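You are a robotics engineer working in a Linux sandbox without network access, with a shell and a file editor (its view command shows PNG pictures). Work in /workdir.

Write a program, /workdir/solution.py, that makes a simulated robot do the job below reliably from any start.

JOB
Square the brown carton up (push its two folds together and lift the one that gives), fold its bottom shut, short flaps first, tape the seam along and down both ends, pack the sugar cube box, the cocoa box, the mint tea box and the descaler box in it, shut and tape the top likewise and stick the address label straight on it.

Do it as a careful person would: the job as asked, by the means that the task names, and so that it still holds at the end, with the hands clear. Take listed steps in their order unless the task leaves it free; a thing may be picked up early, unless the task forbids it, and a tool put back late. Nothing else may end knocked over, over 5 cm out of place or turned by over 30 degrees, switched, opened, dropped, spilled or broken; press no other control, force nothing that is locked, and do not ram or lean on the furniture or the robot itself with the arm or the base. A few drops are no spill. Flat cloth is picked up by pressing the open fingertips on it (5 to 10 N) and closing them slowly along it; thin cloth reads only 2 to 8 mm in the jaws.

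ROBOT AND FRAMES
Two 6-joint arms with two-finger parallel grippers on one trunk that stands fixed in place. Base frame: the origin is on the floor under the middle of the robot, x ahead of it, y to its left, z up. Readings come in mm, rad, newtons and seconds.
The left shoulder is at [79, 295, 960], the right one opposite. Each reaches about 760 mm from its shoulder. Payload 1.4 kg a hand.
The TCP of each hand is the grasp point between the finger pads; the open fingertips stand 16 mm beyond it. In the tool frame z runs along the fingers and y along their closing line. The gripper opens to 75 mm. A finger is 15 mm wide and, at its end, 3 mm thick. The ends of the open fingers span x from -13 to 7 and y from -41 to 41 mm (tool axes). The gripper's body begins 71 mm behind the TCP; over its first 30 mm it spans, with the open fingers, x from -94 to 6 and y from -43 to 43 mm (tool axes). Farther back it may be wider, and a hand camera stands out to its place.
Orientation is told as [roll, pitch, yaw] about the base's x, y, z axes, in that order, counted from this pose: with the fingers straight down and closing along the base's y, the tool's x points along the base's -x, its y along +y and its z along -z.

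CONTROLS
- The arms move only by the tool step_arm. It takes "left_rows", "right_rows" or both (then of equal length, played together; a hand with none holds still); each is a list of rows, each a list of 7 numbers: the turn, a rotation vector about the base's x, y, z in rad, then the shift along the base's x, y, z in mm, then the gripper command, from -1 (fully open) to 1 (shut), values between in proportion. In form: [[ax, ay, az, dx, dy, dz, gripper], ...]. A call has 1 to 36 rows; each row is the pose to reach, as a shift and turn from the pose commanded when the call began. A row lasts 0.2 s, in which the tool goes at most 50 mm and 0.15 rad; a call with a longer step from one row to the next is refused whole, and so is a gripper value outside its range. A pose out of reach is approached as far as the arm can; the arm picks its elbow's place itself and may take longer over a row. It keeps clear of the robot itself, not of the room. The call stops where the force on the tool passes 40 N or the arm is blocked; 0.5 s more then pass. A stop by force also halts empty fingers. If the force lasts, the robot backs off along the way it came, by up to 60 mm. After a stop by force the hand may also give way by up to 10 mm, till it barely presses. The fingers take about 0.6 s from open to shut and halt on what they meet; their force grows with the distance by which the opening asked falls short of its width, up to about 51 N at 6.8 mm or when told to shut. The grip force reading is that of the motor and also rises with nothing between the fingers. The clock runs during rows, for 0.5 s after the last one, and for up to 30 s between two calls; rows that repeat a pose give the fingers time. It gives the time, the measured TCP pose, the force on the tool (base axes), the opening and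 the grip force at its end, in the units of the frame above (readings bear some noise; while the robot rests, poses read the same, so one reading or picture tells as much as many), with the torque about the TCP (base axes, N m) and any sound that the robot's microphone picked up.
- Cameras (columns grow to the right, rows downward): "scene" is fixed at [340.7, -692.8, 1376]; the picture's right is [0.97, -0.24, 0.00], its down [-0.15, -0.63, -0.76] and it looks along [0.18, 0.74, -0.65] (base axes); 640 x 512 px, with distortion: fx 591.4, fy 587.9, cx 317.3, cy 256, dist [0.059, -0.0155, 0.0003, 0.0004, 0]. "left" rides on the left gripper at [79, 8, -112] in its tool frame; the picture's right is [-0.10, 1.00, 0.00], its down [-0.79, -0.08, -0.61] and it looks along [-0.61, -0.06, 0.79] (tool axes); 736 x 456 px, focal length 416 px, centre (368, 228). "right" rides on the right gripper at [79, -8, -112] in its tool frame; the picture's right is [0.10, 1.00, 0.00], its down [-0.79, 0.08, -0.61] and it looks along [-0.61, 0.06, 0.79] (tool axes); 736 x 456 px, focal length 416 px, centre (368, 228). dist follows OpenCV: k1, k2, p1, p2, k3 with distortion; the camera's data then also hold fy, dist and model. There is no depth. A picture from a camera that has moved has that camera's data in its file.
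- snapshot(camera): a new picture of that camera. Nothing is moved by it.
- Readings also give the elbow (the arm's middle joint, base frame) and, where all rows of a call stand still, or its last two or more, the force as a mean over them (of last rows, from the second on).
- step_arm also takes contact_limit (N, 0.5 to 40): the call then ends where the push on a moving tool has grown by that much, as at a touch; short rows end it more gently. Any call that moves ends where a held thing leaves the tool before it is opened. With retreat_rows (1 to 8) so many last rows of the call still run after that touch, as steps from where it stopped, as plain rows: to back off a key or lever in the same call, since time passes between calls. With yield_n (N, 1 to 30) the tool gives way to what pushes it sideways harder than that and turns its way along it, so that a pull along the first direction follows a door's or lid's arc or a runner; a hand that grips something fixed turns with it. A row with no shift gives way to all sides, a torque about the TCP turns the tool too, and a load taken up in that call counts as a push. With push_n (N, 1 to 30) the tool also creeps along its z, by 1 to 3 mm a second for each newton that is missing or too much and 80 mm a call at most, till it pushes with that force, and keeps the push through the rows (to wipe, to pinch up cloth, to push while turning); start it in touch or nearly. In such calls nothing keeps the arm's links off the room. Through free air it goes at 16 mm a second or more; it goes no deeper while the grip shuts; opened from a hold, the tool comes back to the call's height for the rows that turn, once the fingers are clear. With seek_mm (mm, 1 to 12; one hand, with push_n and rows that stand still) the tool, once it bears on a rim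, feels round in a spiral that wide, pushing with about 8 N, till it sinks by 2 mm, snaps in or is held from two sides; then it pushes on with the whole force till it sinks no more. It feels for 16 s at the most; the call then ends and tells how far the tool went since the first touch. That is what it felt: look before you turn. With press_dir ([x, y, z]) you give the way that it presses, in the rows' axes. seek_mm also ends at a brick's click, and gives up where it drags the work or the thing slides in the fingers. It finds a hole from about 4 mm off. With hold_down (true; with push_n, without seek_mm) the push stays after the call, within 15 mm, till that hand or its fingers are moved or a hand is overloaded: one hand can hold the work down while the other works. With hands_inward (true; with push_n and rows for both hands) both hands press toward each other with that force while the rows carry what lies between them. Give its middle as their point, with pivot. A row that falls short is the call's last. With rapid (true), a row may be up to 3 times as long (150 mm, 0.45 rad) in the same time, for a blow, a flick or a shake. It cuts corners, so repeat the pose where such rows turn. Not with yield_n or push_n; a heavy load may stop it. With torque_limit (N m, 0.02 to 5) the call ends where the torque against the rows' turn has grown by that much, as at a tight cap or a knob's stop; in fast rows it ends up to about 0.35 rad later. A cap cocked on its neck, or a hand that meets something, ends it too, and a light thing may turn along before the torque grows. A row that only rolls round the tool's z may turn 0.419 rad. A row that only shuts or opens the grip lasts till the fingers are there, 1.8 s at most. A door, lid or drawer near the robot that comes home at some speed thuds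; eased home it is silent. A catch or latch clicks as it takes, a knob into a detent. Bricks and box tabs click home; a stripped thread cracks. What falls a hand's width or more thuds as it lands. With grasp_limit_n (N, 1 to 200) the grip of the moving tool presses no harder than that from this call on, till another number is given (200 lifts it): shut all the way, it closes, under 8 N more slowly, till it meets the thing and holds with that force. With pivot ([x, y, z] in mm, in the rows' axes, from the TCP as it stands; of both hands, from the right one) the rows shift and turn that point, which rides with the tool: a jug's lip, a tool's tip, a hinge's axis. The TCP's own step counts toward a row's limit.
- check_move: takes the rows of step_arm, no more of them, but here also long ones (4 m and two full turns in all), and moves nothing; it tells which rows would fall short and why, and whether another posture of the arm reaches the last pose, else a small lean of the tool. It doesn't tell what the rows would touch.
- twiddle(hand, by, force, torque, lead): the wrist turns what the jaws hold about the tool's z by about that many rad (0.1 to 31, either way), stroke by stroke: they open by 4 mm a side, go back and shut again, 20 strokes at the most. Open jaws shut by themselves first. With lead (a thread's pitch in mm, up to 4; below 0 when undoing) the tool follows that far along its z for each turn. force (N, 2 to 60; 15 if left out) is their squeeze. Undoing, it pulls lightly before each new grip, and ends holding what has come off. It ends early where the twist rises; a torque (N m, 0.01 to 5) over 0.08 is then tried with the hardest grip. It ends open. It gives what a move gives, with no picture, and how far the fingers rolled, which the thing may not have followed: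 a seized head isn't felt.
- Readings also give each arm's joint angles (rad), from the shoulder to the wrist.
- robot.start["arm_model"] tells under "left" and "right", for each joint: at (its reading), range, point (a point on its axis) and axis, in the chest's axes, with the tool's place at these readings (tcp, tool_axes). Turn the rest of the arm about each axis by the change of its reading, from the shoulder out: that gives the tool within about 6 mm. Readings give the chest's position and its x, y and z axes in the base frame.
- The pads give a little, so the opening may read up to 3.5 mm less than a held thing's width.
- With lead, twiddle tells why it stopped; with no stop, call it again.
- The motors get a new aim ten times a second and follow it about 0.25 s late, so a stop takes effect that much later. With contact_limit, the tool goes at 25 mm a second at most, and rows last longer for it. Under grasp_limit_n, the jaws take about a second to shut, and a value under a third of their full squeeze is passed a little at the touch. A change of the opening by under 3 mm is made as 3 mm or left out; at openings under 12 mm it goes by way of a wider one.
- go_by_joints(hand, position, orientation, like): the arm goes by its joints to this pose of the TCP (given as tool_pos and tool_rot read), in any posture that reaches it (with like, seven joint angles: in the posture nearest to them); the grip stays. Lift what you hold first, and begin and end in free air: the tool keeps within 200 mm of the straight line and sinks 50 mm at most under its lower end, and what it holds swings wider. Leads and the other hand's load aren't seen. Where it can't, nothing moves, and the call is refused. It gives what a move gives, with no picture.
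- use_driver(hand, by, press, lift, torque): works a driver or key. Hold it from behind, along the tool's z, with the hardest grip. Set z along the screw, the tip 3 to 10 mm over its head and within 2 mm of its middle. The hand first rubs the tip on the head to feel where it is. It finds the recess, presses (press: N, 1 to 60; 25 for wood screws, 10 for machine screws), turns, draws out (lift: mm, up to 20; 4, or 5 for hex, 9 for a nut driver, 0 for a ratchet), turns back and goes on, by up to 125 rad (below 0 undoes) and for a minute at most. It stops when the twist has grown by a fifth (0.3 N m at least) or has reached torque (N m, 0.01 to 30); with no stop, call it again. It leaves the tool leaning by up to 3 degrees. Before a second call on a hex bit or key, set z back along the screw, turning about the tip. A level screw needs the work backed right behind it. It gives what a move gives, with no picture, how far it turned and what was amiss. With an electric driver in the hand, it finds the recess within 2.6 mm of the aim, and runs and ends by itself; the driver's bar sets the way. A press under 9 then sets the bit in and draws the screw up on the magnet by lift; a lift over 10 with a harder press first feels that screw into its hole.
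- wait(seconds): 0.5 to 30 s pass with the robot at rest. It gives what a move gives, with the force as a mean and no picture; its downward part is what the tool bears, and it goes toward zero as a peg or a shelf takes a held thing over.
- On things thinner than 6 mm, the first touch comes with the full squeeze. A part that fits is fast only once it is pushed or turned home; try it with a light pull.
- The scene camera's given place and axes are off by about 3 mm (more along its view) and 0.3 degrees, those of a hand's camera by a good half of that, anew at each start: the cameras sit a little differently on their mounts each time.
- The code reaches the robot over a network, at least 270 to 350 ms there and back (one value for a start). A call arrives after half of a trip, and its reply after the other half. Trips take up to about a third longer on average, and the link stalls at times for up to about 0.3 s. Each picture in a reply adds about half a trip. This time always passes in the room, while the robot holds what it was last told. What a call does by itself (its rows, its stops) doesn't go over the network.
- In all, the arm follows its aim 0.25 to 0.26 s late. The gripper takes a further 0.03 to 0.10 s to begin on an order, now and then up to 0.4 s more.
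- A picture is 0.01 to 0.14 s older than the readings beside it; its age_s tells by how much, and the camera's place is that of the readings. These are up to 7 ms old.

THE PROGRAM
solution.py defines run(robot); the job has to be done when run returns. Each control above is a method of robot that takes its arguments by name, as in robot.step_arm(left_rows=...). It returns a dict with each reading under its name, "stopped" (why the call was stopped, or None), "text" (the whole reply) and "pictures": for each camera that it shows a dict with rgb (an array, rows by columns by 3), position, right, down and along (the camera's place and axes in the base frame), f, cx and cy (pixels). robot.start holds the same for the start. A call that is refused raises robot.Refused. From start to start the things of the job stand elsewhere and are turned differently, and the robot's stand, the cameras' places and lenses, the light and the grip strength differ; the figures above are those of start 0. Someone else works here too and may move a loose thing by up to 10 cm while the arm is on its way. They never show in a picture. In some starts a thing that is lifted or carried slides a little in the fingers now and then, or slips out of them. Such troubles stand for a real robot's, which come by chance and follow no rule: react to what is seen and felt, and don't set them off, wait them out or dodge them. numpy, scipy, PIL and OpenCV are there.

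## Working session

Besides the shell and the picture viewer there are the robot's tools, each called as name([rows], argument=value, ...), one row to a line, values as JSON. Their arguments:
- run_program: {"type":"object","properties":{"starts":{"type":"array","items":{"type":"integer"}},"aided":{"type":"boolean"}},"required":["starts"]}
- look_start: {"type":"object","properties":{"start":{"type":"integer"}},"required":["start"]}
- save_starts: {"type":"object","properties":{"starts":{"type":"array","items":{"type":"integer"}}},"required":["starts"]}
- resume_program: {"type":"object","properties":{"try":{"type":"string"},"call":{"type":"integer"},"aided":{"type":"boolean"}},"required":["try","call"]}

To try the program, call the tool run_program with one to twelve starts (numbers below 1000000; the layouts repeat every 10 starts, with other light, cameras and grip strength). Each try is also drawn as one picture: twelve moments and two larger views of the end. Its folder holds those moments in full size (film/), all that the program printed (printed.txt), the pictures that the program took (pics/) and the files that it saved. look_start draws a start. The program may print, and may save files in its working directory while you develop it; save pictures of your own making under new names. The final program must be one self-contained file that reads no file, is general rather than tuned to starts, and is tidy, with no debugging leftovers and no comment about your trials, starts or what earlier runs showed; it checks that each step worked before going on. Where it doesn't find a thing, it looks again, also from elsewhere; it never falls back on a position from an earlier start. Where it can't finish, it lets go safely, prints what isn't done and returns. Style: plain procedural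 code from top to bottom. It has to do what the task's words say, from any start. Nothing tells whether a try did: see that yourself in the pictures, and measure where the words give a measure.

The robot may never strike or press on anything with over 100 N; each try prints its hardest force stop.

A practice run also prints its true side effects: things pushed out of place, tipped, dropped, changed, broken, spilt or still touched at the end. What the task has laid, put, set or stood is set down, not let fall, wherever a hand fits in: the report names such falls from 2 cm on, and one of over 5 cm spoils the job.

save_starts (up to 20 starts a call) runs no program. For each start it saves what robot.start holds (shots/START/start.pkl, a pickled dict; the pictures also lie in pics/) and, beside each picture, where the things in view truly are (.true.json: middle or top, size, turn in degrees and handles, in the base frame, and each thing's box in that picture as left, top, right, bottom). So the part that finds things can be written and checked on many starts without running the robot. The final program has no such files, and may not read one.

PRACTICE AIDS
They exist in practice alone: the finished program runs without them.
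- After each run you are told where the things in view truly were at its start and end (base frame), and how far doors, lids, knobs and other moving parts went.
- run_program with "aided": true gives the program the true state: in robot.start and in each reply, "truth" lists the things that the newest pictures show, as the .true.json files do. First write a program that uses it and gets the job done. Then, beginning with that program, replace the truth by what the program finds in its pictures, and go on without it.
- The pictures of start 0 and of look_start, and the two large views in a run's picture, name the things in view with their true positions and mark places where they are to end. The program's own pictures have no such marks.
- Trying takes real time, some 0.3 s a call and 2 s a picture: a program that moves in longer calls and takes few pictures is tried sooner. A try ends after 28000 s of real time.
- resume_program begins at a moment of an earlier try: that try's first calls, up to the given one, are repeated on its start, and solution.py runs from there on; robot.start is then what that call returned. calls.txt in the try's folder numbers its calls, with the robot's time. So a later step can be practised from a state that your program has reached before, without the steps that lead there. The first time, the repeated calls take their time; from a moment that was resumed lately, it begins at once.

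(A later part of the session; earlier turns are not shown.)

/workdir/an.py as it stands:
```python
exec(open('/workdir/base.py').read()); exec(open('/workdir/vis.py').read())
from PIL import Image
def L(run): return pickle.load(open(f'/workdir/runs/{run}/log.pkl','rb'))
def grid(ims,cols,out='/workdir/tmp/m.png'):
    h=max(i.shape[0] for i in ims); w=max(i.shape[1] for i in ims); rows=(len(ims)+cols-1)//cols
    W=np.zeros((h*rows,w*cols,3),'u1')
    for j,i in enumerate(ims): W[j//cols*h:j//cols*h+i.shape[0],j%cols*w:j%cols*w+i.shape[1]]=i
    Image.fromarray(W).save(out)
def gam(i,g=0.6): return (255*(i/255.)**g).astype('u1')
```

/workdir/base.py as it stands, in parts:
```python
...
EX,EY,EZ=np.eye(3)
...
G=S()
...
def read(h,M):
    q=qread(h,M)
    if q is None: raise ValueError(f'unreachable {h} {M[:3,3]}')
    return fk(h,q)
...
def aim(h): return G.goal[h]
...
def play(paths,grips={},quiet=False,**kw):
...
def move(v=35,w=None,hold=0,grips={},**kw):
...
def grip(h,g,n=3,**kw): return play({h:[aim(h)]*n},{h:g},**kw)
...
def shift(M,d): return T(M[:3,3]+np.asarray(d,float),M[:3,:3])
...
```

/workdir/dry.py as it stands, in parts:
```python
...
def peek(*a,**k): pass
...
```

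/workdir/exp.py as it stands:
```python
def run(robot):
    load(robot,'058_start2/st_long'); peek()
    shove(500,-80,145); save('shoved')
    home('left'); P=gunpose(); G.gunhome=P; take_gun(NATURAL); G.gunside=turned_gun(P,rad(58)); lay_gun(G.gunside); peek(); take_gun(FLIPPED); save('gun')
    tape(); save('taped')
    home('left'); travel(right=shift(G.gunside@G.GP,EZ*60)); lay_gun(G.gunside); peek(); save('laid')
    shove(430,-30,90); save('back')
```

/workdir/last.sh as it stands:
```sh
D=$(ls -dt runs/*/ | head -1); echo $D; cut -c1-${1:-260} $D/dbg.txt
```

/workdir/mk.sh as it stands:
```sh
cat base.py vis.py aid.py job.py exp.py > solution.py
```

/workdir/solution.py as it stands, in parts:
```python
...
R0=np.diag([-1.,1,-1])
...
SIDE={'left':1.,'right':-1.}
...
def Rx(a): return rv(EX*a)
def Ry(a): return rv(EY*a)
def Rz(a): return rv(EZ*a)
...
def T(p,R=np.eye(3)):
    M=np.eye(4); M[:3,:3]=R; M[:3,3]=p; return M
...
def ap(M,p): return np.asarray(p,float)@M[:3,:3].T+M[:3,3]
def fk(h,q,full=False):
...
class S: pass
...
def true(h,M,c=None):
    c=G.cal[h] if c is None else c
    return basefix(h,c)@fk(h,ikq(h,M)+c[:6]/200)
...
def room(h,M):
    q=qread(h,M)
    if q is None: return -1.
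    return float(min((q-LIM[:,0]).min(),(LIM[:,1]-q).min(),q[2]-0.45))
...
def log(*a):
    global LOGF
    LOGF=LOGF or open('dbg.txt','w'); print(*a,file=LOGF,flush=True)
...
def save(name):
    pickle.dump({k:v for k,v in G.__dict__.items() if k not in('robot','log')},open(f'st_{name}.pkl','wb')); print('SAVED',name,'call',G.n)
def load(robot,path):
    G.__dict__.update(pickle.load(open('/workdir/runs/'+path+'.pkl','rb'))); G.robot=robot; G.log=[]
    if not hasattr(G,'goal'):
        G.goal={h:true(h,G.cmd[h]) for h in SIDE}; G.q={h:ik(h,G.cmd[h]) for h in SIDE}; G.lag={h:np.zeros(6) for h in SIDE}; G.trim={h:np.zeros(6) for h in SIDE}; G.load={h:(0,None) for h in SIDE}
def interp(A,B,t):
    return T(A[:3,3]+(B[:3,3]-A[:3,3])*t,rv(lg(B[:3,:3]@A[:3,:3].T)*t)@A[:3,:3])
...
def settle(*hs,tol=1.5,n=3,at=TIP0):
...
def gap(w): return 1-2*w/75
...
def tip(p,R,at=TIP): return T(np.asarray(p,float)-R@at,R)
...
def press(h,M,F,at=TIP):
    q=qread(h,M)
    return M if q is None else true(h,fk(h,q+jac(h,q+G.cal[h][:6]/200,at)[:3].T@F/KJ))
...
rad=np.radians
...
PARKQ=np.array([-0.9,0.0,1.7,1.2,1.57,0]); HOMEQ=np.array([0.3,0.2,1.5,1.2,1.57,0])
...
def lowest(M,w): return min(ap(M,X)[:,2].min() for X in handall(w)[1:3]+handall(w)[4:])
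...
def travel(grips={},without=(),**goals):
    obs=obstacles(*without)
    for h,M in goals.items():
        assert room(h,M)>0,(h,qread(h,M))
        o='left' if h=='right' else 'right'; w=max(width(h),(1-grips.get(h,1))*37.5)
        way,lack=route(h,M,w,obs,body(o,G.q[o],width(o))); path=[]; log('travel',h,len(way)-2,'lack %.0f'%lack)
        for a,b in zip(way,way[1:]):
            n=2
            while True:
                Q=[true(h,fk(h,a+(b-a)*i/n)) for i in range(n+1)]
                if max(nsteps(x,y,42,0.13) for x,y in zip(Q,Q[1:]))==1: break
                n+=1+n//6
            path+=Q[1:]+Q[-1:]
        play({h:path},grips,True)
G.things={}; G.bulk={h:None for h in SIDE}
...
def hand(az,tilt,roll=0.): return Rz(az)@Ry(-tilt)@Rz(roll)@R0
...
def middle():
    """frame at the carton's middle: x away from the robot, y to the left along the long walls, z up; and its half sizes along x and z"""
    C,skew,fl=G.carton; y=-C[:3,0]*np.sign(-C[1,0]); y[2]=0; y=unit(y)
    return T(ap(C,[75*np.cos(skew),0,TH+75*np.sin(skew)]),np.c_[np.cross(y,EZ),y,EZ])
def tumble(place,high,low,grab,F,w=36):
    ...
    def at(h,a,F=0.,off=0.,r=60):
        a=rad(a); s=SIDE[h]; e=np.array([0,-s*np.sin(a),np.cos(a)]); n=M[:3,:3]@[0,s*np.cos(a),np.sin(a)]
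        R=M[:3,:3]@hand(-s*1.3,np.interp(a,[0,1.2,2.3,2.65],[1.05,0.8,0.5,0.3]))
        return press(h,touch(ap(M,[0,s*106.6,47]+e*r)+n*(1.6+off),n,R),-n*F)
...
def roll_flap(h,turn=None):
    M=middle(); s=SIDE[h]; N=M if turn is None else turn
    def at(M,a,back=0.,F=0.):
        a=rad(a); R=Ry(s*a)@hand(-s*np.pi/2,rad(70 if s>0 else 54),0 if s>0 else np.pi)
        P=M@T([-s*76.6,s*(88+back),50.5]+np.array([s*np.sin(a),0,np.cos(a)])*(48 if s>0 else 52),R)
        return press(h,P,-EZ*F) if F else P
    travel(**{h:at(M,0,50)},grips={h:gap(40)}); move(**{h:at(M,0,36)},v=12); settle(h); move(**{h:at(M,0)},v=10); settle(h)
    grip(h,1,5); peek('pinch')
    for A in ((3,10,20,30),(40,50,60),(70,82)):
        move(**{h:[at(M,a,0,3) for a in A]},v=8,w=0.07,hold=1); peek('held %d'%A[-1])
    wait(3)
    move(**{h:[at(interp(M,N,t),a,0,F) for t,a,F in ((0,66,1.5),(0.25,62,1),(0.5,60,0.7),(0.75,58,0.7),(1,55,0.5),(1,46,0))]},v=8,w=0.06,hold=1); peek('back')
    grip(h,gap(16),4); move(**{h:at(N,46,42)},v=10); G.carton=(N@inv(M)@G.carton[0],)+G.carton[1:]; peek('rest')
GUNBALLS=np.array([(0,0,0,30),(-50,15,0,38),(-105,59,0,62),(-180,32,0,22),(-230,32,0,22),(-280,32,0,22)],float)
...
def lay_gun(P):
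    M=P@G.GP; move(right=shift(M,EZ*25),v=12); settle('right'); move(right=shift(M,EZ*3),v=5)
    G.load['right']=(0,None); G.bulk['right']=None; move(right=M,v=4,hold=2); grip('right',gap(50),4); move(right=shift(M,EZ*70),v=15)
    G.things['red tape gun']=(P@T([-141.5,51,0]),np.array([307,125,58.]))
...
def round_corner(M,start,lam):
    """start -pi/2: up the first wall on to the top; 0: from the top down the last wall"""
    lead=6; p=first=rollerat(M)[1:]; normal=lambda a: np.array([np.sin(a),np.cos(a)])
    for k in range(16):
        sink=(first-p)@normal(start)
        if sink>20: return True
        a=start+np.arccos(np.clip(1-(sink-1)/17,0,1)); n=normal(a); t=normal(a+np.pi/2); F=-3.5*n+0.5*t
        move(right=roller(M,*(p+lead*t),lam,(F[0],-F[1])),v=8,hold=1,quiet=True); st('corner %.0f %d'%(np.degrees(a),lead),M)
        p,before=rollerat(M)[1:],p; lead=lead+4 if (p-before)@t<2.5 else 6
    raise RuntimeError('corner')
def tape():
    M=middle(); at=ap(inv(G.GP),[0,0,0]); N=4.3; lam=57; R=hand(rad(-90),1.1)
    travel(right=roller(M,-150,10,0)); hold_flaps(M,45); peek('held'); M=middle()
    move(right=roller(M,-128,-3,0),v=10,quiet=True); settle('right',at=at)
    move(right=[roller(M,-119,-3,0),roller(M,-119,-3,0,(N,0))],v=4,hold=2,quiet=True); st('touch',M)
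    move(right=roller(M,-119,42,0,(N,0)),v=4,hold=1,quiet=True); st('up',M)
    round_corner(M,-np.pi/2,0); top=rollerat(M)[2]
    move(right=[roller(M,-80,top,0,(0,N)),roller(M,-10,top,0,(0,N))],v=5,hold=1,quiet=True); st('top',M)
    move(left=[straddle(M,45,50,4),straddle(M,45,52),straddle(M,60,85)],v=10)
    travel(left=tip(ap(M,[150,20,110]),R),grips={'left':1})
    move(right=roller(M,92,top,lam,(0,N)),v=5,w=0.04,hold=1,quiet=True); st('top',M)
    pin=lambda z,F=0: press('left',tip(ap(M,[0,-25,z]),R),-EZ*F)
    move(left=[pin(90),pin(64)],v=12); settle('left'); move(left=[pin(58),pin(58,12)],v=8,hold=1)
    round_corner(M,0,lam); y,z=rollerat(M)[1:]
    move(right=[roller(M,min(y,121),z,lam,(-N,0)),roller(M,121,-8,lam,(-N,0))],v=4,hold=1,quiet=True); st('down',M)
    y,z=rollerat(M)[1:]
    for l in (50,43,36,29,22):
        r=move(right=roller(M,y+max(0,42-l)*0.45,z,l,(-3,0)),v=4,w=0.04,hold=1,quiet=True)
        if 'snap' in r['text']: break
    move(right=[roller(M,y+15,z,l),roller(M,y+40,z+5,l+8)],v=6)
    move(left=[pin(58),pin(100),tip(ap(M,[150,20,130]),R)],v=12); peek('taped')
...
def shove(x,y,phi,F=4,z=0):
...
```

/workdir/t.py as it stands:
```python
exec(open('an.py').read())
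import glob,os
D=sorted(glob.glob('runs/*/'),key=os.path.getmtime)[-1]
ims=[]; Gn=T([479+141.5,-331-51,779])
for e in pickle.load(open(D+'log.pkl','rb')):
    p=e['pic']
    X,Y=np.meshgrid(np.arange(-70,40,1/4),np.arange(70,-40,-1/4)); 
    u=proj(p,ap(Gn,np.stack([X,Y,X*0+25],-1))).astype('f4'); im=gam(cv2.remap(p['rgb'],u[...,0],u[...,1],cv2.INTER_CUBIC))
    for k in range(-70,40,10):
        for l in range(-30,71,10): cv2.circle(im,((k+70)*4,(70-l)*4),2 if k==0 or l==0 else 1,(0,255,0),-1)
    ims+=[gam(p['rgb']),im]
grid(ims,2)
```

```bash
cd /workdir; sh last.sh 260 | head -50
```

```text
runs/065_start2/
   TRUE  mid [462.  -84.8 876.5] u [ 73.2 -68.2   0.1] w [   0.1   -0.  -100. ] skew 87 flaps [44. 97. 44. 97.  0. -0.  1. -0.] 10 0.8
shove {'left': (array([-0. ,  1.1]), array([-0. ,  1.1])), 'right': (array([-0.9,  1.2]), array([-1.2,  1.2]))}
travel left 1 lack 0
travel right 1 lack 0
#177 t=414.4 L [384.1 -32.9 975.3] e=[ 21.9 -41.   93.5] r=[-16.  -11.8  -1.8] F=[-6.7  5.7 11.3] w=2.7/54.2; R [ 549.2 -183.7  877.5] e=[ 0.1 -0.5 -1.9] r=[ 0.1  0.1 -0.2] F=[ 7.  -2.9 -0.5] w=0.0/41.9; 
#178 t=416.3 L [388.8 -33.6 980.9] e=[ 26.6 -41.7  99.1] r=[-16.4 -14.3  -2.4] F=[-1.7  0.8  2.6] w=2.7/53.6; R [ 549.8 -183.2  881.2] e=[ 0.7 -0.1  1.8] r=[ 0.1 -0.1  0.1] F=[ 0.1  0.5 -0.1] w=0.0/42.3; ['stops so far: 1', 'stopped in row 3 (left hand): the a
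   settled 1 ('left', array([0., 0., 0.])) ('right', array([0., 0., 0.]))
#179 t=423.0 L [397.8 -37.1 977.2] e=[ 18.4 -28.8  74.6] r=[-11.3 -10.2  -1.5] F=[-8.2  6.5  8.9] w=2.7/53.9; R [ 554.8 -184.9  876.9] e=[ 26.7 -21.4  -2.7] r=[-3.2 -7.7 -1.7] F=[10.6 -5.  -0.1] w=0.0/41.7; ['stops so far: 1']
#180 t=426.0 L [422.4 -47.9 974.9] e=[ 15.3 -32.1  72.6] r=[-11.6  -9.3  -2.1] F=[-9.8  8.6  8.9] w=2.7/54.1; R [ 592.4 -175.4  876.5] e=[ 23.1 -31.9  -0.5] r=[-3.9 -4.7 -4.3] F=[ 3.5 -6.4 -0.2] w=0.0/42.1; ['stops so far: 1']
#181 t=429.0 L [409.8 -37.7 982.6] e=[ 35.4 -45.6 100.7] r=[-17.2 -13.9  -1.1] F=[-0.7 -0.4  0.4] w=2.7/53.9; R [ 607.5 -174.9  879.5] e=[-1.3 -0.6  0.1] r=[-0.1  0.1 -0. ] F=[-0.3  0.6 -1. ] w=0.0/41.3; ['stops so far: 2', 'stopped in row 8 (left hand): the a
   TRUE shoved mid [533.8 -45.6 877.7] u [ 79.6 -60.5   1.3] w [   1.1   -0.7 -100. ] skew 87 flaps [ 6. 97. 44. 97. -1. -0.  1. -0.] 12 0.7
   at [533.8 -45.6 877.7] 142.78202943406205
#183 t=432.3 L [ 407.1  165.7 1007. ] e=[ 24.  -37.9   6.6] r=[-8.4 -6.  -6.5] F=[ 0.4 -5.4  1.6] w=3.6/53.4; ['stops so far: 2']
travel right 1 lack 0
#184 t=437.0 R [ 424.9 -350.3  842.4] e=[ 0.9 -0.8  0.4] r=[-0.2 -0.  -0.1] F=[ 0.2 -0.3  2.6] w=50.1/0.0; ['stops so far: 2']
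#185 t=438.6 R [ 423.4 -350.   783.7] e=[-0.6 -0.5 -0.3] r=[-0.1  0.2 -0.2] F=[-2.   0.   2.5] w=50.1/0.0; ['stops so far: 2']
   settled 0 ('right', array([-0.6, -0.5, -0.4]))
#186 t=440.0 R [ 422.9 -349.7  771.6] e=[-1.1 -0.2 -0.4] r=[-0.1  0.2 -0.2] F=[ 0.1 -1.1  2.2] w=50.1/0.0; ['stops so far: 2']
   settled 0 ('right', array([-1.1, -0.3, -0.4]))
#187 t=442.0 R [ 423.  -349.2  771.6] e=[-1.   0.3 -0.4] r=[-0.   0.2  0. ] F=[-1.8  0.1  1.9] w=21.9/53.7; ['stops so far: 2']
#188 t=443.9 R [ 423.4 -349.6  796. ] e=[-0.6 -0.1 -1. ] r=[-0.1  0.5 -0. ] F=[ 2.2 -0.9 -8.6] w=21.9/53.9; ['stops so far: 2']
#189 t=448.1 R [ 488.7 -414.   799.4] e=[-0.6  0.2  2.4] r=[-0.  -0.1 -0. ] F=[-9.5  5.4 -3.2] w=21.9/54.2; ['stops so far: 2']
#190 t=449.3 R [ 492.4 -415.1  797.3] e=[ 3.1 -0.8  0.3] r=[-0.2 -0.3  0.3] F=[ 1.8 -0.4 -3.5] w=21.9/54.2; ['stops so far: 2']
#191 t=450.5 R [ 489.4 -415.   794.6] e=[ 0.1 -0.7 -2.4] r=[ 0.  -0.  -0.1] F=[ 7.3 -2.6 -5.2] w=21.9/54.2; ['stops so far: 2']
#192 t=451.7 R [ 485.6 -413.   793.3] e=[-3.6  1.2 -3.7] r=[ 0.4  0.9 -0.2] F=[ 0.5  0.6 -5.3] w=21.9/53.8; ['stops so far: 2']
   settled 2 ('right', array([-3.8,  1.2, -3.7]))
#193 t=453.6 R [ 488.8 -414.7  777.9] e=[-0.4 -0.5  2.9] r=[ 0.  -0.  -0.1] F=[ 0.9  0.  -2.3] w=21.9/54.2; ['stops so far: 2']
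#194 t=455.0 R [ 486.7 -414.8  773.1] e=[-2.6 -0.6  1.1] r=[-0.1  0.4 -0.1] F=[-2.5  1.4  2.9] w=21.9/54.1; ['stops so far: 2']
#195 t=457.6 R [ 486.9 -414.3  773.4] e=[-2.4 -0.1  1.4] r=[-0.2  0.5 -0.1] F=[ 0.2 -0.1  0.1] w=49.8/0.0; ['stops so far: 2']
#196 t=459.5 R [ 487.6 -414.   838. ] e=[-1.7  0.2 -4. ] r=[ 0.3  0.5 -0.2] F=[-0.5  0.6 -3.1] w=49.8/0.0; ['stops so far: 2']
   TRUE  mid [524.4 165.  886.6] u [ 87.7 -48.    0. ] w [ -7.1 -13.  -98.9] skew 87 flaps [-1. 97. 43. 97. -1. -0.  1.  0.] 10 0.6
travel right 1 lack 0
#198 t=467.8 R [ 495.  -408.6  843. ] e=[ 2.  -1.7  1. ] r=[-0.2 -0.5 -0.2] F=[0.8 1.8 0.6] w=49.8/0.1; ['stops so far: 2']
#199 t=469.4 R [ 492.8 -407.8  785. ] e=[-0.2 -0.8  1. ] r=[-0.2 -0.2 -0.2] F=[ 0.4 -0.7  1.9] w=49.8/0.1; ['stops so far: 2']
   settled 0 ('right', array([-0.2, -0.9,  1. ]))
#200 t=470.9 R [ 492.  -407.7  772.3] e=[-1.  -0.8  0.3] r=[-0.1 -0.  -0.2] F=[-4.5  2.8  2.3] w=49.8/0.1; ['stops so far: 2']
   settled 0 ('right', array([-1. , -0.8,  0.3]))
#201 t=473.1 R [ 491.6 -407.   771.7] e=[-1.4 -0.1 -0.3] r=[-0.   0.1 -0.2] F=[-4.6  1.6  1.6] w=21.9/54.0; ['stops so far: 2']
#202 t=474.8 R [ 491.9 -407.3  794.4] e=[-1.1 -0.4 -2.6] r=[ 0.3  0.4 -0.4] F=[ 3.  -1.3 -5.7] w=21.9/53.6; ['stops so far: 2']
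```

View /workdir/runs/065_start2/film.png

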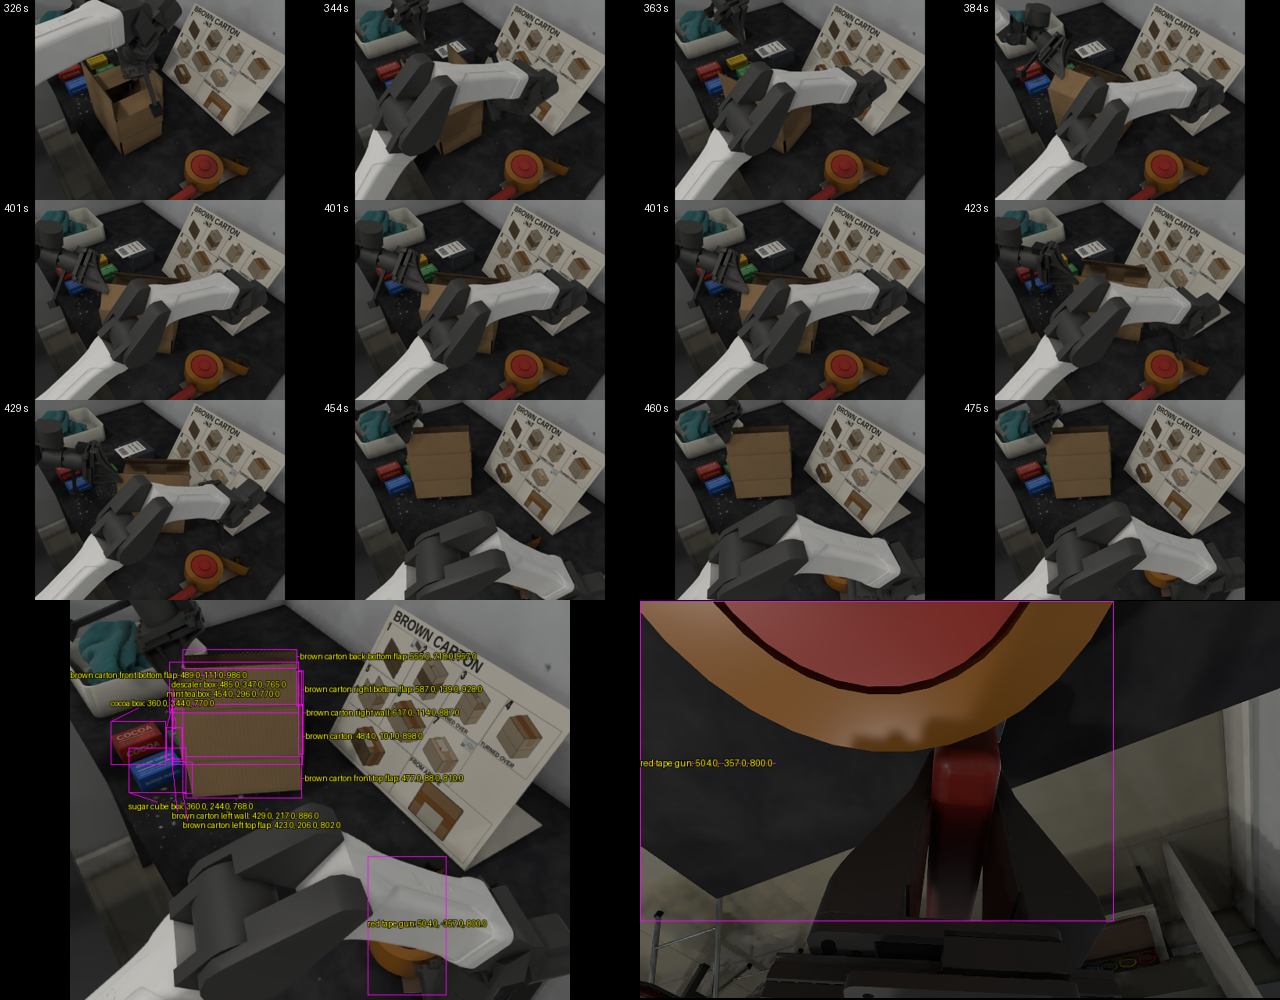

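```bash
cd /workdir; python3 - <<'E'
s=open('vis.py').read()
s=s.replace("        play({h:path},grips,True)","        half=len(path)//2; path+=path[-1:]*max(0,4-half)\n        play({h:path},{h:[G.grip[h]]*half+[grips.get(h,G.grip[h])]*(len(path)-half)},True)")
open('vis.py','w').write(s)
s=open('job.py').read()
s=s.replace("move(**{h:at(N,46,42)},v=10); G.carton","move(**{h:[at(N,46,42),shift(at(N,46,60),EZ*15)]},v=10); G.carton")
open('job.py','w').write(s)
s=open('exp.py').read()
s=s.replace("st_long'); peek()","st_long'); M=aim('left'); move(left=shift(M,-M[:3,2]*40)); peek()")
open('exp.py','w').write(s)
E
sh mk.sh; python3 dry.py
```

```text
dry ok, calls 240 worst (0.17018161961740086, 'right', 196, array([-0.3,  0.7,  1.1,  1.4,  1.5,  1.7]))
```

resume_program(try="058_start2", call=173, aided=true)

```text
start 2: the program crashed; ended at 584 s after 78 calls; force stops 0; side effects: parcel back bottom is still touched; parcel front bottom is still touched; parcel gun is still touched; picture: runs/066_start2/film.png
truly, at the start (base frame, mm): brown carton middle [455.0, 44.0, 752.0], turned -90.0 degrees; sugar cube box middle [360.0, 244.0, 768.0], turned 0.0 degrees; brown carton inside top [410.0, 44.0, 828.0], turned -90.0 degrees; cocoa box middle [360.0, 344.0, 770.0], turned 0.0 degrees; mint tea box middle [485.0, 244.0, 770.0], turned 0.0 degrees; descaler box middle [485.0, 344.0, 765.0], turned 0.0 degrees; address label middle [614.0, 269.0, 825.0], turned -90.0 degrees; brown carton front bottom flap middle [366.0, 44.0, 752.0], turned to 0.0 degrees (shut 90.0, open 0.0); brown carton left bottom flap middle [370.0, 74.0, 758.0], turned to 0.0 degrees (shut 90.0, open 0.0); brown carton back bottom flap middle [366.0, -106.0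, 761.0], turned to 0.0 degrees (shut 90.0, open 0.0); brown carton right bottom flap middle [370.0, -136.0, 754.0], turned to -0.0 degrees (shut 90.0, open 0.0); brown carton left wall middle [455.0, 74.0, 758.0], turned to 2.0 degrees (shut 90.0, open 0.0); brown carton back wall middle [455.0, -106.0, 761.0], turned to 178.0 degrees (shut 90.0, open 0.0); brown carton right wall middle [455.0, -136.0, 754.0], turned to 2.0 degrees (shut 90.0, open 0.0); brown carton left top flap middle [540.0, 74.0, 758.0], turned to 0.0 degrees (shut 90.0, open 0.0); brown carton front top flap middle [544.0, 44.0, 752.0], turned to 0.0 degrees (shut 90.0, open 0.0)
truly, at the end (base frame, mm): brown carton middle [452.0, -143.0, 876.0], turned -35.0 degrees; sugar cube box middle [360.0, 244.0, 768.0], turned 0.0 degrees; brown carton inside top [496.0, -80.0, 921.0], turned -35.0 degrees; cocoa box middle [360.0, 344.0, 770.0], turned 0.0 degrees; mint tea box middle [485.0, 244.0, 770.0], turned 0.0 degrees; descaler box middle [485.0, 344.0, 765.0], turned 0.0 degrees; address label middle [614.0, 269.0, 825.0], turned -90.0 degrees; brown carton back bottom flap middle [523.0, -52.0, 927.0], turned to 90.5 degrees (shut 90.0, open 0.0); brown carton front bottom flap middle [474.0, -112.0, 927.0], turned to 90.4 degrees (shut 90.0, open 0.0); brown carton right bottom flap middle [556.0, -119.0, 919.0], turned to 97.0 degrees (shut 90.0, open 0.0); red tape gun middle [302.0, 47.0, 1011.0], turned -34.0 degrees; brown carton left bottom flap middle [441.0, -44.0, 919.0], turned to 96.6 degrees (shut 90.0, open 0.0); brown carton back wall middle [545.0, -20.0, 876.0], turned to 92.6 degrees (shut 90.0, open 0.0); brown carton right wall middle [587.0, -142.0, 876.0], turned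 to 87.4 degrees (shut 90.0, open 0.0); brown carton left wall middle [411.0, -21.0, 876.0], turned to 87.4 degrees (shut 90.0, open 0.0); brown carton right top flap middle [586.0, -142.0, 791.0], turned to -0.0 degrees (shut 90.0, open 0.0)
truly, parts that move: brown carton front bottom flap turns from 90 (shut) to 0 (open) degrees: 0 at the start, 0 to 90.5 on the way, 90.4 at the end; brown carton left bottom flap turns from 90 (shut) to 0 (open) degrees: 0 at the start, 0 to 96.7 on the way, 96.6 at the end; brown carton back bottom flap turns from 90 (shut) to 0 (open) degrees: 0 at the start, 0 to 90.5 on the way, 90.5 at the end; brown carton right bottom flap turns from 90 (shut) to 0 (open) degrees: -0 at the start, -0 to 97 on the way, 97 at the end; brown carton left wall turns from 90 (shut) to 0 (open) degrees: 2 at the start, 2 to 87.4 on the way, 87.4 at the end; brown carton back wall turns from 90 (shut) to 0 (open) degrees: 178 at the start, 92.6 to 178 on the way, 92.6 at the end; brown carton right wall turns from 90 (shut) to 0 (open) degrees: 2 at the start, 2 to 87.4 on the way, 87.4 at the end; brown carton left top flap turns from 90 (shut) to 0 (open) degrees: 0 at the start, 0 to 0 on the way, 0 at the end
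SAVED shoved call 183
SAVED gun call 210
Traceback (most recent call last):
  File "solution.py", line 714, in run
    tape(); save('taped')
    ~~~~^^
  File "solution.py", line 687, in tape
    move(left=[pin(58),pin(100),tip(ap(M,[150,20,130]),R)],v=12); peek('taped')
    ~~~~^^^^^^^^^^^^^^^^^^^^^^^^^^^^^^^^^^^^^^^^^^^^^^^^^^^^^^^^
  File "solution.py", line 147, in move
    return play(paths,grips,**kw)
  File "solution.py", line 116, in play
    new={h:command(h,P[i]) for h,P in paths.items()}; k=max(nsteps(cur[h],new[h],48,0.145) for h in paths)
           ~~~~~~~^^^^^^^^
  File "solution.py", line 106, in command
    if q is None: raise ValueError(f'unreachable {h} {M[:3,3]}')
                  ^^^^^^^^^^^^^^^^^^^^^^^^^^^^^^^^^^^^^^^^^^^^^^
ValueError: unreachable left [ 563.9   57.9 1008.9]
```

```bash
cd /workdir; sh last.sh 230 | grep -v -E "^travel.*lack 0|settled" | awk 'NR<14 || NR>34'
```

```text
runs/066_start2/
#174 t=402.4 L [339.3  -6.7 973.2] e=[ 0.1 -1.4  3.5] r=[-0.8 -0.4  0. ] F=[ 5.6 -4.4 -2.9] w=15.6/0.1; 
   TRUE  mid [461.7 -84.4 876.4] u [ 73.2 -68.2   0.2] w [   0.3    0.1 -100. ] skew 87 flaps [44. 97. 44. 97.  0. -0.  1. -0.] 10 0.7
shove {'left': (array([-0. ,  1.1]), array([-0. ,  1.1])), 'right': (array([-0.9,  1.2]), array([-1.2,  1.2]))}
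#178 t=415.7 L [361.    5.9 883.6] e=[-0.8 -2.6  1.8] r=[-0.7 -0.4 -0.1] F=[-3.9  2.8 -1.3] w=0.0/41.4; R [ 549.3 -182.9  878.5] e=[ 0.5 -0.2 -0.9] r=[-0.1 -0.3 -0.1] F=[10.  -4.6 -1. ] w=0.0/41.3; 
#180 t=419.6 L [371.5   2.6 887.2] e=[ -7.5  10.4 -15.3] r=[3.1 3.  0.1] F=[-4.3  4.2 -1.5] w=0.0/41.3; R [ 537.8 -174.6  878. ] e=[ 10.1 -11.5  -1.6] r=[-1.6 -2.7 -1. ] F=[ 2.7 -2.3  0.2] w=0.0/41.7; 
#181 t=422.6 L [397.5  -6.4 884.6] e=[ -9.5   9.4 -17.7] r=[ 2.9  3.1 -0.3] F=[-4.5  4.5 -0.4] w=0.0/41.2; R [ 583.1 -159.   878.1] e=[ 13.9 -15.5   1.2] r=[-2.3 -3.4 -2.2] F=[ 5.1 -3.5 -0.6] w=0.0/41.4; 
#182 t=425.0 L [376.3   9.  880.3] e=[ 2.   1.  -1.4] r=[0.5 0.3 0.3] F=[ 2.7 -3.7 -2.9] w=0.0/41.5; R [ 609.9 -175.2  884.6] e=[ 1.2 -0.8  5.2] r=[-0.3 -0.5 -0.1] F=[-12.2   3.3   1. ] w=0.0/41.5; 
   TRUE shoved mid [499.  -81.6 876.4] u [ 82.5 -56.5   0.2] w [   0.1   -0.1 -100. ] skew 87 flaps [44. 97. 44. 97.  0. -0.  1. -0.] 10 0.6
   at [499.  -81.6 876.4] 145.63060587599665
#184 t=428.0 L [ 382.4  205.8 1002.8] e=[-0.7  2.1  2.4] r=[0.  0.  0.1] F=[-6.7  1.1 -3.6] w=0.0/41.7; 
#186 t=435.9 R [ 424.4 -350.7  785.4] e=[ 0.4 -1.2  1.4] r=[-0.2 -0.  -0.1] F=[ 0.6 -0.5  2.7] w=50.1/0.1; 
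#188 t=438.5 R [ 424.3 -350.4  773.1] e=[ 0.3 -0.9  1.1] r=[-0.2 -0.1 -0.1] F=[-0.1 -0.7  2.7] w=50.1/0.0; 
#232 t=526.7 R [ 607.1 -141.  1125. ] e=[ 3.3  0.5 22.9] r=[-0.2 -4.9 -1.1] F=[ 5.   0.4 -1. ] w=21.9/53.6; ['heard: rip']
corner -49 6 roller [  0.3 -75.1  62.1] None
#233 t=531.8 R [ 537.2 -100.6 1127.9] e=[ 0.8  0.6 33.6] r=[ 1.4 -5.7  0.1] F=[3.9 0.8 1.6] w=21.9/54.2; ['heard: rip, rip, rip']
top roller [-0.8 -9.9 61.5] None
#234 t=535.2 L [448.1 -45.4 979. ] e=[0.9 1.1 0.3] r=[ 0.3  0.  -0.1] F=[ 0.8 -0.8 -2.2] w=34.5/0.2; 
#236 t=547.8 R [ 399.7   -4.7 1108.8] e=[ 93.7 -56.6  84.1] r=[17.7  6.  -0.5] F=[2.  0.6 0.6] w=21.9/54.1; ['heard: rip, rip']
#237 t=553.2 R [ 311.    54.  1069.2] e=[ 5.   2.1 44.6] r=[ 4.4 -7.7 -0.4] F=[ 0.9 -1.3  2.1] w=21.9/53.9; ['heard: rip, rip, rip']
top roller [-3.5 90.2 62. ] None
#238 t=557.4 L [520.3 -79.4 951.5] e=[1.1 1.  6.5] r=[-0.5 -0.4  0.2] F=[2.1 0.3 2. ] w=0.0/38.4; 
#242 t=564.9 L [517.5 -80.7 933.1] e=[ 23.8 -32.4  82.1] r=[-11.5 -11.   -4.1] F=[-2.1  0.4 12.2] w=0.0/37.7; 
corner 0 6 roller [-2.4 96.8 62. ] None
#244 t=567.6 R [ 300.5   60.8 1069.2] e=[ 4.2 -0.3 35.4] r=[ 3.5 -6.3 -0.7] F=[-1.  -3.6 -0.5] w=21.9/54.1; ['heard: rip']
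corner 0 6 roller [ -2.4 102.7  61.8] None
corner 0 6 roller [ -1.8 109.1  61.9] None
corner 0 6 roller [ -5.5 125.3  42.9] None
corner 90 6 roller [ -6.5 121.2  33.4] None
#248 t=575.7 R [ 287.3   71.9 1005. ] e=[-15.9  15.5   7.4] r=[4.1 2.1 4.6] F=[-3.4  3.  -1.5] w=21.9/53.7; ['heard: rip, rip']
down roller [  0.6 119.8  -2.4] None
#250 t=580.5 R [ 315.7   51.3 1038.8] e=[-13.8  10.9   2. ] r=[2.5 1.9 3.5] F=[-4.2  1.8 -7.7] w=21.9/53.7; ['heard: snap']
#251 t=584.2 R [ 265.    85.1 1026.2] e=[-1.3 -1.7  2.3] r=[ 0.5  0.1 -0.2] F=[-0.9 -4.4 -4.5] w=21.9/53.9; 
MARGIN left -1.0 None
```

```bash
cd /workdir; sh last.sh 200 | grep -v -E "^travel.*lack 0|settled" | awk 'NR>=14 && NR<=36' | grep -v "^#1[89]" ; sh last.sh 200 | grep -B16 "^#232" | cut -c1-150
```

```text
   TRUE  mid [499.  -81.6 876.3] u [ 82.5 -56.5   0.2] w [   0.2   -0.  -100. ] skew 87 flaps [44. 97. 44. 97.  0. -0.  1. -0.] 9 0.6
#201 t=467.2 R [ 493.8 -411.1  782.2] e=[-0.2 -2.2 -1.8] r=[-0.5  0.3 -0. ] F=[-0.5  1.2  2.3] w=49.8/0.0; 
#205 t=472.3 R [ 494.8 -409.9  775.4] e=[ 0.8 -1.   3.4] r=[ 0.  -0.6 -0.2] F=[-0.6  0.4  1.8] w=49.8/0.1; 
#209 t=478.0 R [ 494.1 -408.8  770.4] e=[ 0.1  0.1 -1.6] r=[0.1 0.1 0. ] F=[ 0.7 -0.6 -0.3] w=21.9/53.9; 
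#210 t=479.6 R [ 493.2 -407.6  795.2] e=[-0.8  1.3 -1.8] r=[0.4 0.3 0.1] F=[ 5.8 -2.2 -5.9] w=21.9/54.3; 
#214 t=498.5 L [459.4 -53.9 990.9] e=[-0.5  0.9 -2.8] r=[0.4 0.3 0.4] F=[ 9.  -7.1  4.7] w=68.1/0.1; 
hold [-2.3 49.9 45.5]
   TRUE held mid [498.6 -81.9 876.4] u [ 82.3 -56.8   0.2] w [   0.1   -0.2 -100. ] skew 87 flaps [90. 97. 90. 97.  1. -0.  1. -0.] 10 0.8
touch roller [  -0.1 -118.1   -4.1] None
#228 t=521.5 R [ 628.1 -162.  1102.7] e=[ 22.4 -21.3  12.8] r=[-3.3 -9.6 -5.2] F=[ 6.9 -2.5 -6.8] w=21.9/53.8; ['heard: rip, rip']
up roller [  -1.4 -117.3   36.8] None
corner -90 6 roller [  -0.6 -118.4   44.3] None
corner -90 6 roller [  -0.5 -118.3   46.1] None
corner -90 10 roller [  -0.1 -112.1   58.4] None
#232 t=526.7 R [ 607.1 -141.  1125. ] e=[ 3.3  0.5 22.9] r=[-0.2 -4.9 -1.1] F=[ 5.   0.4 -1. ] w=21.9/53.6; ['heard: rip']
corner -49 6 roller [  0.3 -75.1  62.1] None
   settled 2 ('right', array([ 0.4,  0. , -1.7]))
#209 t=478.0 R [ 494.1 -408.8  770.4] e=[ 0.1  0.1 -1.6] r=[0.1 0.1 0. ] F=[ 0.7 -0.6 -0.3] w=21.9/53.9; 
#210 t=479.6 R [ 493.2 -407.6  795.2] e=[-0.8  1.3 -1.8] r=[0.4 0.3 0.1] F=[ 5.8 -2.2 -5.9] w=21.9/54.3; 
travel right 3 lack 0
travel left 1 lack 0
#214 t=498.5 L [459.4 -53.9 990.9] e=[-0.5  0.9 -2.8] r=[0.4 0.3 0.4] F=[ 9.  -7.1  4.7] w=68.1/0.1; 
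   settled 2 ('left', array([-1.2,  1. ,  1.1]))
hold [-2.3 49.9 45.5]
   TRUE held mid [498.6 -81.9 876.4] u [ 82.3 -56.8   0.2] w [   0.1   -0.2 -100. ] skew 87 flaps [90. 97. 90. 97.  1. -0.  1. -0.] 10 0.8
   settled 1 ('right', array([ 0.6,  0.3, -0.2]))
touch roller [  -0.1 -118.1   -4.1] None
#228 t=521.5 R [ 628.1 -162.  1102.7] e=[ 22.4 -21.3  12.8] r=[-3.3 -9.6 -5.2] F=[ 6.9 -2.5 -6.8] w=21.9/53.8; ['heard: rip, rip']
up roller [  -1.4 -117.3   36.8] None
corner -90 6 roller [  -0.6 -118.4   44.3] None
corner -90 6 roller [  -0.5 -118.3   46.1] None
corner -90 10 roller [  -0.1 -112.1   58.4] None
#232 t=526.7 R [ 607.1 -141.  1125. ] e=[ 3.3  0.5 22.9] r=[-0.2 -4.9 -1.1] F=[ 5.   0.4 -1. ] w=21.9/53.6; ['heard: rip']
```

View /workdir/runs/066_start2/film.png

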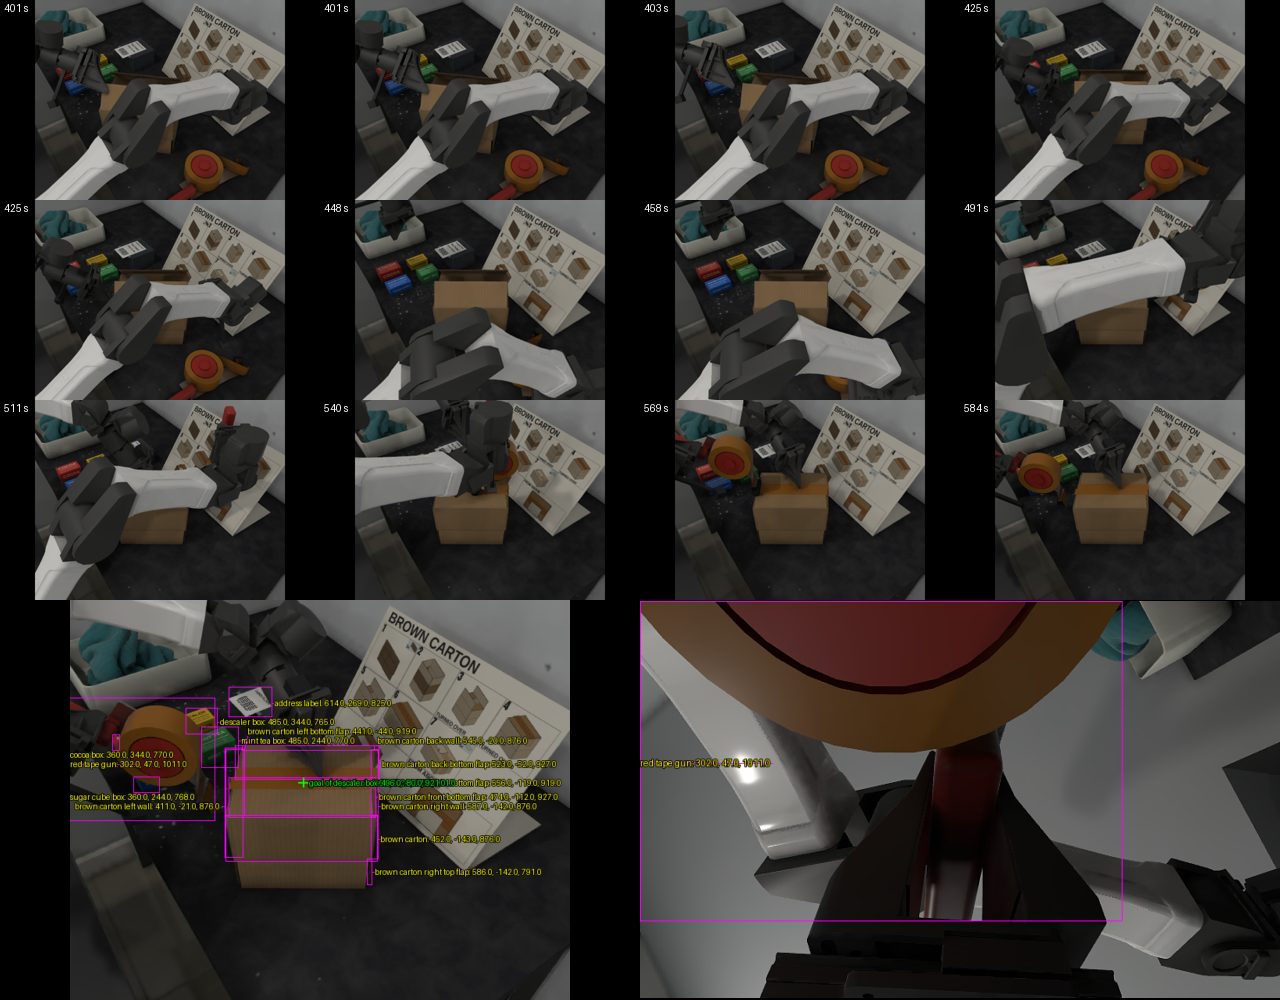

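```bash
cd /workdir; python3 - <<'E'
s=open('job.py').read()
s=s.replace("    move(left=[pin(58),pin(100),tip(ap(M,[150,20,130]),R)],v=12); peek('taped')","    move(left=[pin(58),pin(85)],v=12); rest('left'); peek('taped')")
s=s.replace("travel(left=tip(ap(M,[150,20,110]),R),grips={'left':1})","travel(left=tip(ap(M,[140,30,100]),R),grips={'left':1})")
s=s.replace("n=normal(a); t=normal(a+np.pi/2); F=-3.5*n+0.5*t","t=normal(a+np.pi/2); F=-3.5*normal(min(a+0.3*(sink>3),start+np.pi/2))+0.5*t")
s+='''def rest(*hs): travel(**{h:true(h,fk(h,PARKQ)) for h in hs or SIDE})
def stand_up(x,y):
    M=middle(); N=T([x,y,750+53.7],Ry(np.pi/2))
    def at(t,beta,back=0.,F=0.):
        A=interp(M,N,t); a=t*np.pi/2; A[2,3]=750+53.7*np.sin(a)+78.2*np.cos(a)
        P=A@T([-114,35,76.6],hand(-beta,np.pi/2,np.pi/2))@T([0,0,-back])
        return press('left',P,-EZ*F) if F else P
    ts=np.linspace(0,1,13)
    def worst(b): return min(room('left',P) for P in [at(t,b) for t in ts]+[at(0,b,50),at(1,b,45)])
    beta=max(np.arange(0.2,0.9,0.1),key=worst); log('stand',beta,worst(beta))
    travel(left=at(0,beta,55),grips={'left':gap(36)}); move(left=at(0,beta,40),v=12); settle('left'); move(left=at(0,beta),v=10); settle('left'); grip('left',1,5); peek('pinch')
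    for part in np.split(ts[1:],3): move(left=[at(t,beta,0,-0.6*(1-t)) for t in part],v=10,w=0.06,hold=1); peek()
    move(left=at(1,beta,0,0.5),v=5,hold=1); grip('left',gap(24),4); move(left=at(1,beta,50),v=12); peek('stood')
'''
open('job.py','w').write(s)
open('exp.py','w').write('''def run(robot):
    load(robot,'066_start2/st_gun'); tape(); save('taped')
    travel(right=shift(G.gunside@G.GP,EZ*60)); lay_gun(G.gunside); peek(); save('laid')
    shove(430,-30,90); save('back')
    tumble((480,-20),78,127,(-60,20),9); rest('right'); peek(); save('lying')
    stand_up(430,-20); save('upright')
''')
open('t.py','w').write('''exec(open('solution.py').read())
for h in SIDE: G.cal[h]=np.zeros(18)
for xl in (430,470,510):
  for xf in (380,420,460):
    for yl in (-20,-80):
      M=T([xl,yl,828]); N=T([xf,yl,803.7],Ry(np.pi/2))
      def at(t,beta,back=0.,roll=np.pi/2):
        A=interp(M,N,t); a=t*np.pi/2; A[2,3]=750+53.7*np.sin(a)+78.2*np.cos(a)
        return A@T([-114,35,76.6],hand(-beta,np.pi/2,roll))@T([0,0,-back])
      print(xl,xf,yl,[[round(min(room('left',P) for P in [at(t,b,0,r) for t in np.linspace(0,1,7)]+[at(0,b,50,r),at(1,b,45,r)]),2) for b in (0.2,0.4,0.6,0.8,1.0)] for r in (np.pi/2,-np.pi/2)])
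''')
E
sh mk.sh; python3 t.py
```

```text
430 380 -20 [[-0.58, -0.79, -0.91, -0.85, -0.66], [-1.0, -0.38, -0.58, -0.79, -0.91]]
430 380 -80 [[-0.3, -0.44, -0.54, -0.56, -0.48], [-1.0, -1.0, -0.3, -0.44, -0.54]]
430 420 -20 [[-0.58, -0.79, -0.91, -0.85, -0.66], [-1.0, -1.0, -0.58, -0.79, -0.91]]
430 420 -80 [[-1.0, -0.44, -0.54, -0.56, -0.48], [-1.0, -1.0, -1.0, -0.44, -0.54]]
430 460 -20 [[-1.0, -1.0, -0.91, -0.85, -0.66], [-1.0, -1.0, -1.0, -0.79, -0.91]]
430 460 -80 [[-1.0, -1.0, -0.54, -0.56, -0.48], [-1.0, -1.0, -1.0, -1.0, -0.54]]
470 380 -20 [[-0.5, -0.64, -0.68, -0.6, -0.45], [-1.0, -0.34, -0.5, -0.64, -0.68]]
470 380 -80 [[-0.25, -0.37, -0.43, -0.41, -0.33], [-1.0, -1.0, -0.25, -0.37, -0.43]]
470 420 -20 [[-0.5, -0.64, -0.68, -0.6, -0.45], [-1.0, -1.0, -0.5, -0.64, -0.68]]
470 420 -80 [[-1.0, -0.37, -0.43, -0.41, -0.33], [-1.0, -1.0, -1.0, -0.37, -0.43]]
470 460 -20 [[-1.0, -1.0, -0.68, -0.6, -0.45], [-1.0, -1.0, -1.0, -0.64, -0.68]]
470 460 -80 [[-1.0, -1.0, -0.43, -0.41, -0.33], [-1.0, -1.0, -1.0, -1.0, -0.43]]
510 380 -20 [[-0.41, -0.49, -0.49, -0.41, -0.28], [-1.0, -0.28, -0.41, -0.49, -0.49]]
510 380 -80 [[-0.19, -0.28, -0.31, -0.28, -0.21], [-1.0, -1.0, -0.19, -0.28, -0.31]]
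510 420 -20 [[-0.41, -0.49, -0.49, -0.41, -0.28], [-1.0, -1.0, -0.41, -0.49, -0.49]]
510 420 -80 [[-1.0, -0.28, -0.31, -0.28, -0.19], [-1.0, -1.0, -1.0, -0.28, -0.31]]
510 460 -20 [[-1.0, -1.0, -0.49, -0.41, -0.28], [-1.0, -1.0, -1.0, -0.49, -0.49]]
510 460 -80 [[-1.0, -1.0, -0.31, -0.28, -0.19], [-1.0, -1.0, -1.0, -1.0, -0.31]]
```

```bash
cd /workdir; cat > t.py <<'E'
exec(open('solution.py').read())
def held(h,M,t,psi,roll,grab,out=0.,F=0.):
    s=SIDE[h]; a=psi+t*np.pi/2; beta=np.arcsin(min(np.sin(rad(24)),0.215/max(-np.cos(a),0.01)))
    R=M[:3,:3]@Ry(psi-np.pi)@Rx(-s*(np.pi/2-beta))@Rz(s*roll)@R0
    P=tip(ap(M,[grab[0],s*(108+out),grab[1]]),R,np.array([7,0,16.]))
    return press(h,P,-M[:3,1]*s*F) if F else P
for name,z0,high,low,grab in (('t1',828,127,78,(-22,42)),('t2',877,78,127,(-60,20)),('t3',828,54,78,(-25,50))):
  for x0,x1 in ((430,430),(480,430),(520,430),(520,480)):
    M=T([x0,-30,z0]); N=T([x1,-30,750+high],Ry(np.pi/2))
    def carried(t):
        A=interp(M,N,t); a=t*np.pi/2; A[2,3]=750+low*np.cos(a)+high*np.sin(a)+24; return A,t
    way=[(M,0)]+[carried(t) for t in np.linspace(0,1,7)]+[(N,1)]; o=[]
    for roll in (np.pi/2,0):
      for psi in (80,95,110):
        P=[(h,held(h,*A,rad(psi),roll,grab,0,F)) for h in SIDE for A in way for F in (0,9)]
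        o.append((round(min(room(*p) for p in P),2),round(min(lowest(p[1],36) for p in P[::2]))))
    print(name,x0,x1,o)
print('stand')
for phi in (110,125,140,155):
  for (xl,yl),(xf,yf) in (((480,-60),(460,-40)),((450,-60),(480,-30)),((420,-80),(460,-20))):
      M=T([xl,yl,828],Rz(rad(phi-90))); N=T([xf,yf,803.7],Rz(rad(phi-90))@Ry(np.pi/2))
      def at(t,beta,back=0.,roll=np.pi/2):
        A=interp(M,N,t); a=t*np.pi/2; A[2,3]=750+53.7*np.sin(a)+78.2*np.cos(a)
        return A@T([-114,35,76.6],hand(-beta,np.pi/2,roll))@T([0,0,-back])
      print(phi,xl,yl,[round(min(room('left',P) for P in [at(t,b,0) for t in np.linspace(0,1,7)]+[at(0,b,50),at(1,b,45)]),2) for b in (-0.2,0,0.2,0.4,0.6,0.8,1.0)])
E
python3 t.py
```

```text
t1 430 430 [(-0.46, 806), (-0.1, 809), (0.12, 805), (-0.51, 766), (-0.05, 781), (-0.05, 793)]
t1 480 430 [(-0.27, 806), (0.07, 809), (0.12, 805), (-0.32, 766), (0.11, 781), (-0.05, 793)]
t1 520 430 [(-0.12, 806), (0.12, 809), (0.13, 805), (-0.18, 766), (0.14, 781), (-0.05, 793)]
t1 520 480 [(-0.12, 806), (0.16, 809), (-0.01, 805), (-0.18, 766), (-1.0, 781), (-1.0, 793)]
t2 430 430 [(-0.54, 796), (-0.15, 798), (0.09, 794), (-0.54, 793), (-0.01, 808), (0.09, 820)]
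t2 480 430 [(-0.34, 796), (0.03, 798), (0.1, 794), (-0.35, 793), (0.12, 808), (0.09, 820)]
t2 520 430 [(-0.2, 796), (0.1, 798), (0.1, 794), (-0.21, 793), (0.14, 808), (0.09, 820)]
t2 520 480 [(-0.2, 796), (0.14, 798), (0.11, 794), (-0.21, 793), (0.14, 808), (-1.0, 820)]
t3 430 430 [(-0.45, 737), (-0.09, 739), (0.12, 735), (-0.49, 774), (-0.02, 789), (0.06, 770)]
t3 480 430 [(-0.26, 737), (0.08, 739), (0.13, 735), (-0.3, 774), (0.13, 789), (0.06, 770)]
t3 520 430 [(-0.12, 737), (0.13, 739), (0.13, 735), (-0.17, 774), (0.14, 789), (0.06, 770)]
t3 520 480 [(-0.12, 737), (0.17, 739), (0.08, 735), (-0.17, 774), (-1.0, 789), (-1.0, 770)]
stand
110 480 -60 [-1.08, -1.0, -0.47, -0.35, -0.32, -0.37, -0.47]
110 450 -60 [-1.02, -1.07, -0.58, -0.34, -0.3, -0.35, -0.43]
110 420 -80 [-1.0, -1.0, -0.65, -0.37, -0.31, -0.32, -0.42]
125 480 -60 [-1.0, -1.05, -1.08, -0.67, -0.62, -0.66, -0.73]
125 450 -60 [-1.0, -1.05, -1.06, -0.76, -0.58, -0.62, -0.7]
125 420 -80 [-1.08, -1.0, -1.06, -0.91, -0.59, -0.62, -0.7]
140 480 -60 [-1.0, -1.08, -1.03, -1.06, -1.08, -0.93, -0.96]
140 450 -60 [-1.0, -1.06, -1.02, -1.05, -1.03, -0.9, -0.93]
140 420 -80 [-1.0, -1.08, -1.02, -1.06, -1.14, -0.9, -0.93]
155 480 -60 [-1.0, -1.0, -1.0, -1.0, -1.0, -1.07, -1.05]
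155 450 -60 [-1.0, -1.0, -1.0, -1.0, -1.0, -1.08, -1.03]
155 420 -80 [-1.0, -1.0, -1.0, -1.0, -1.0, -1.03, -1.18]
```

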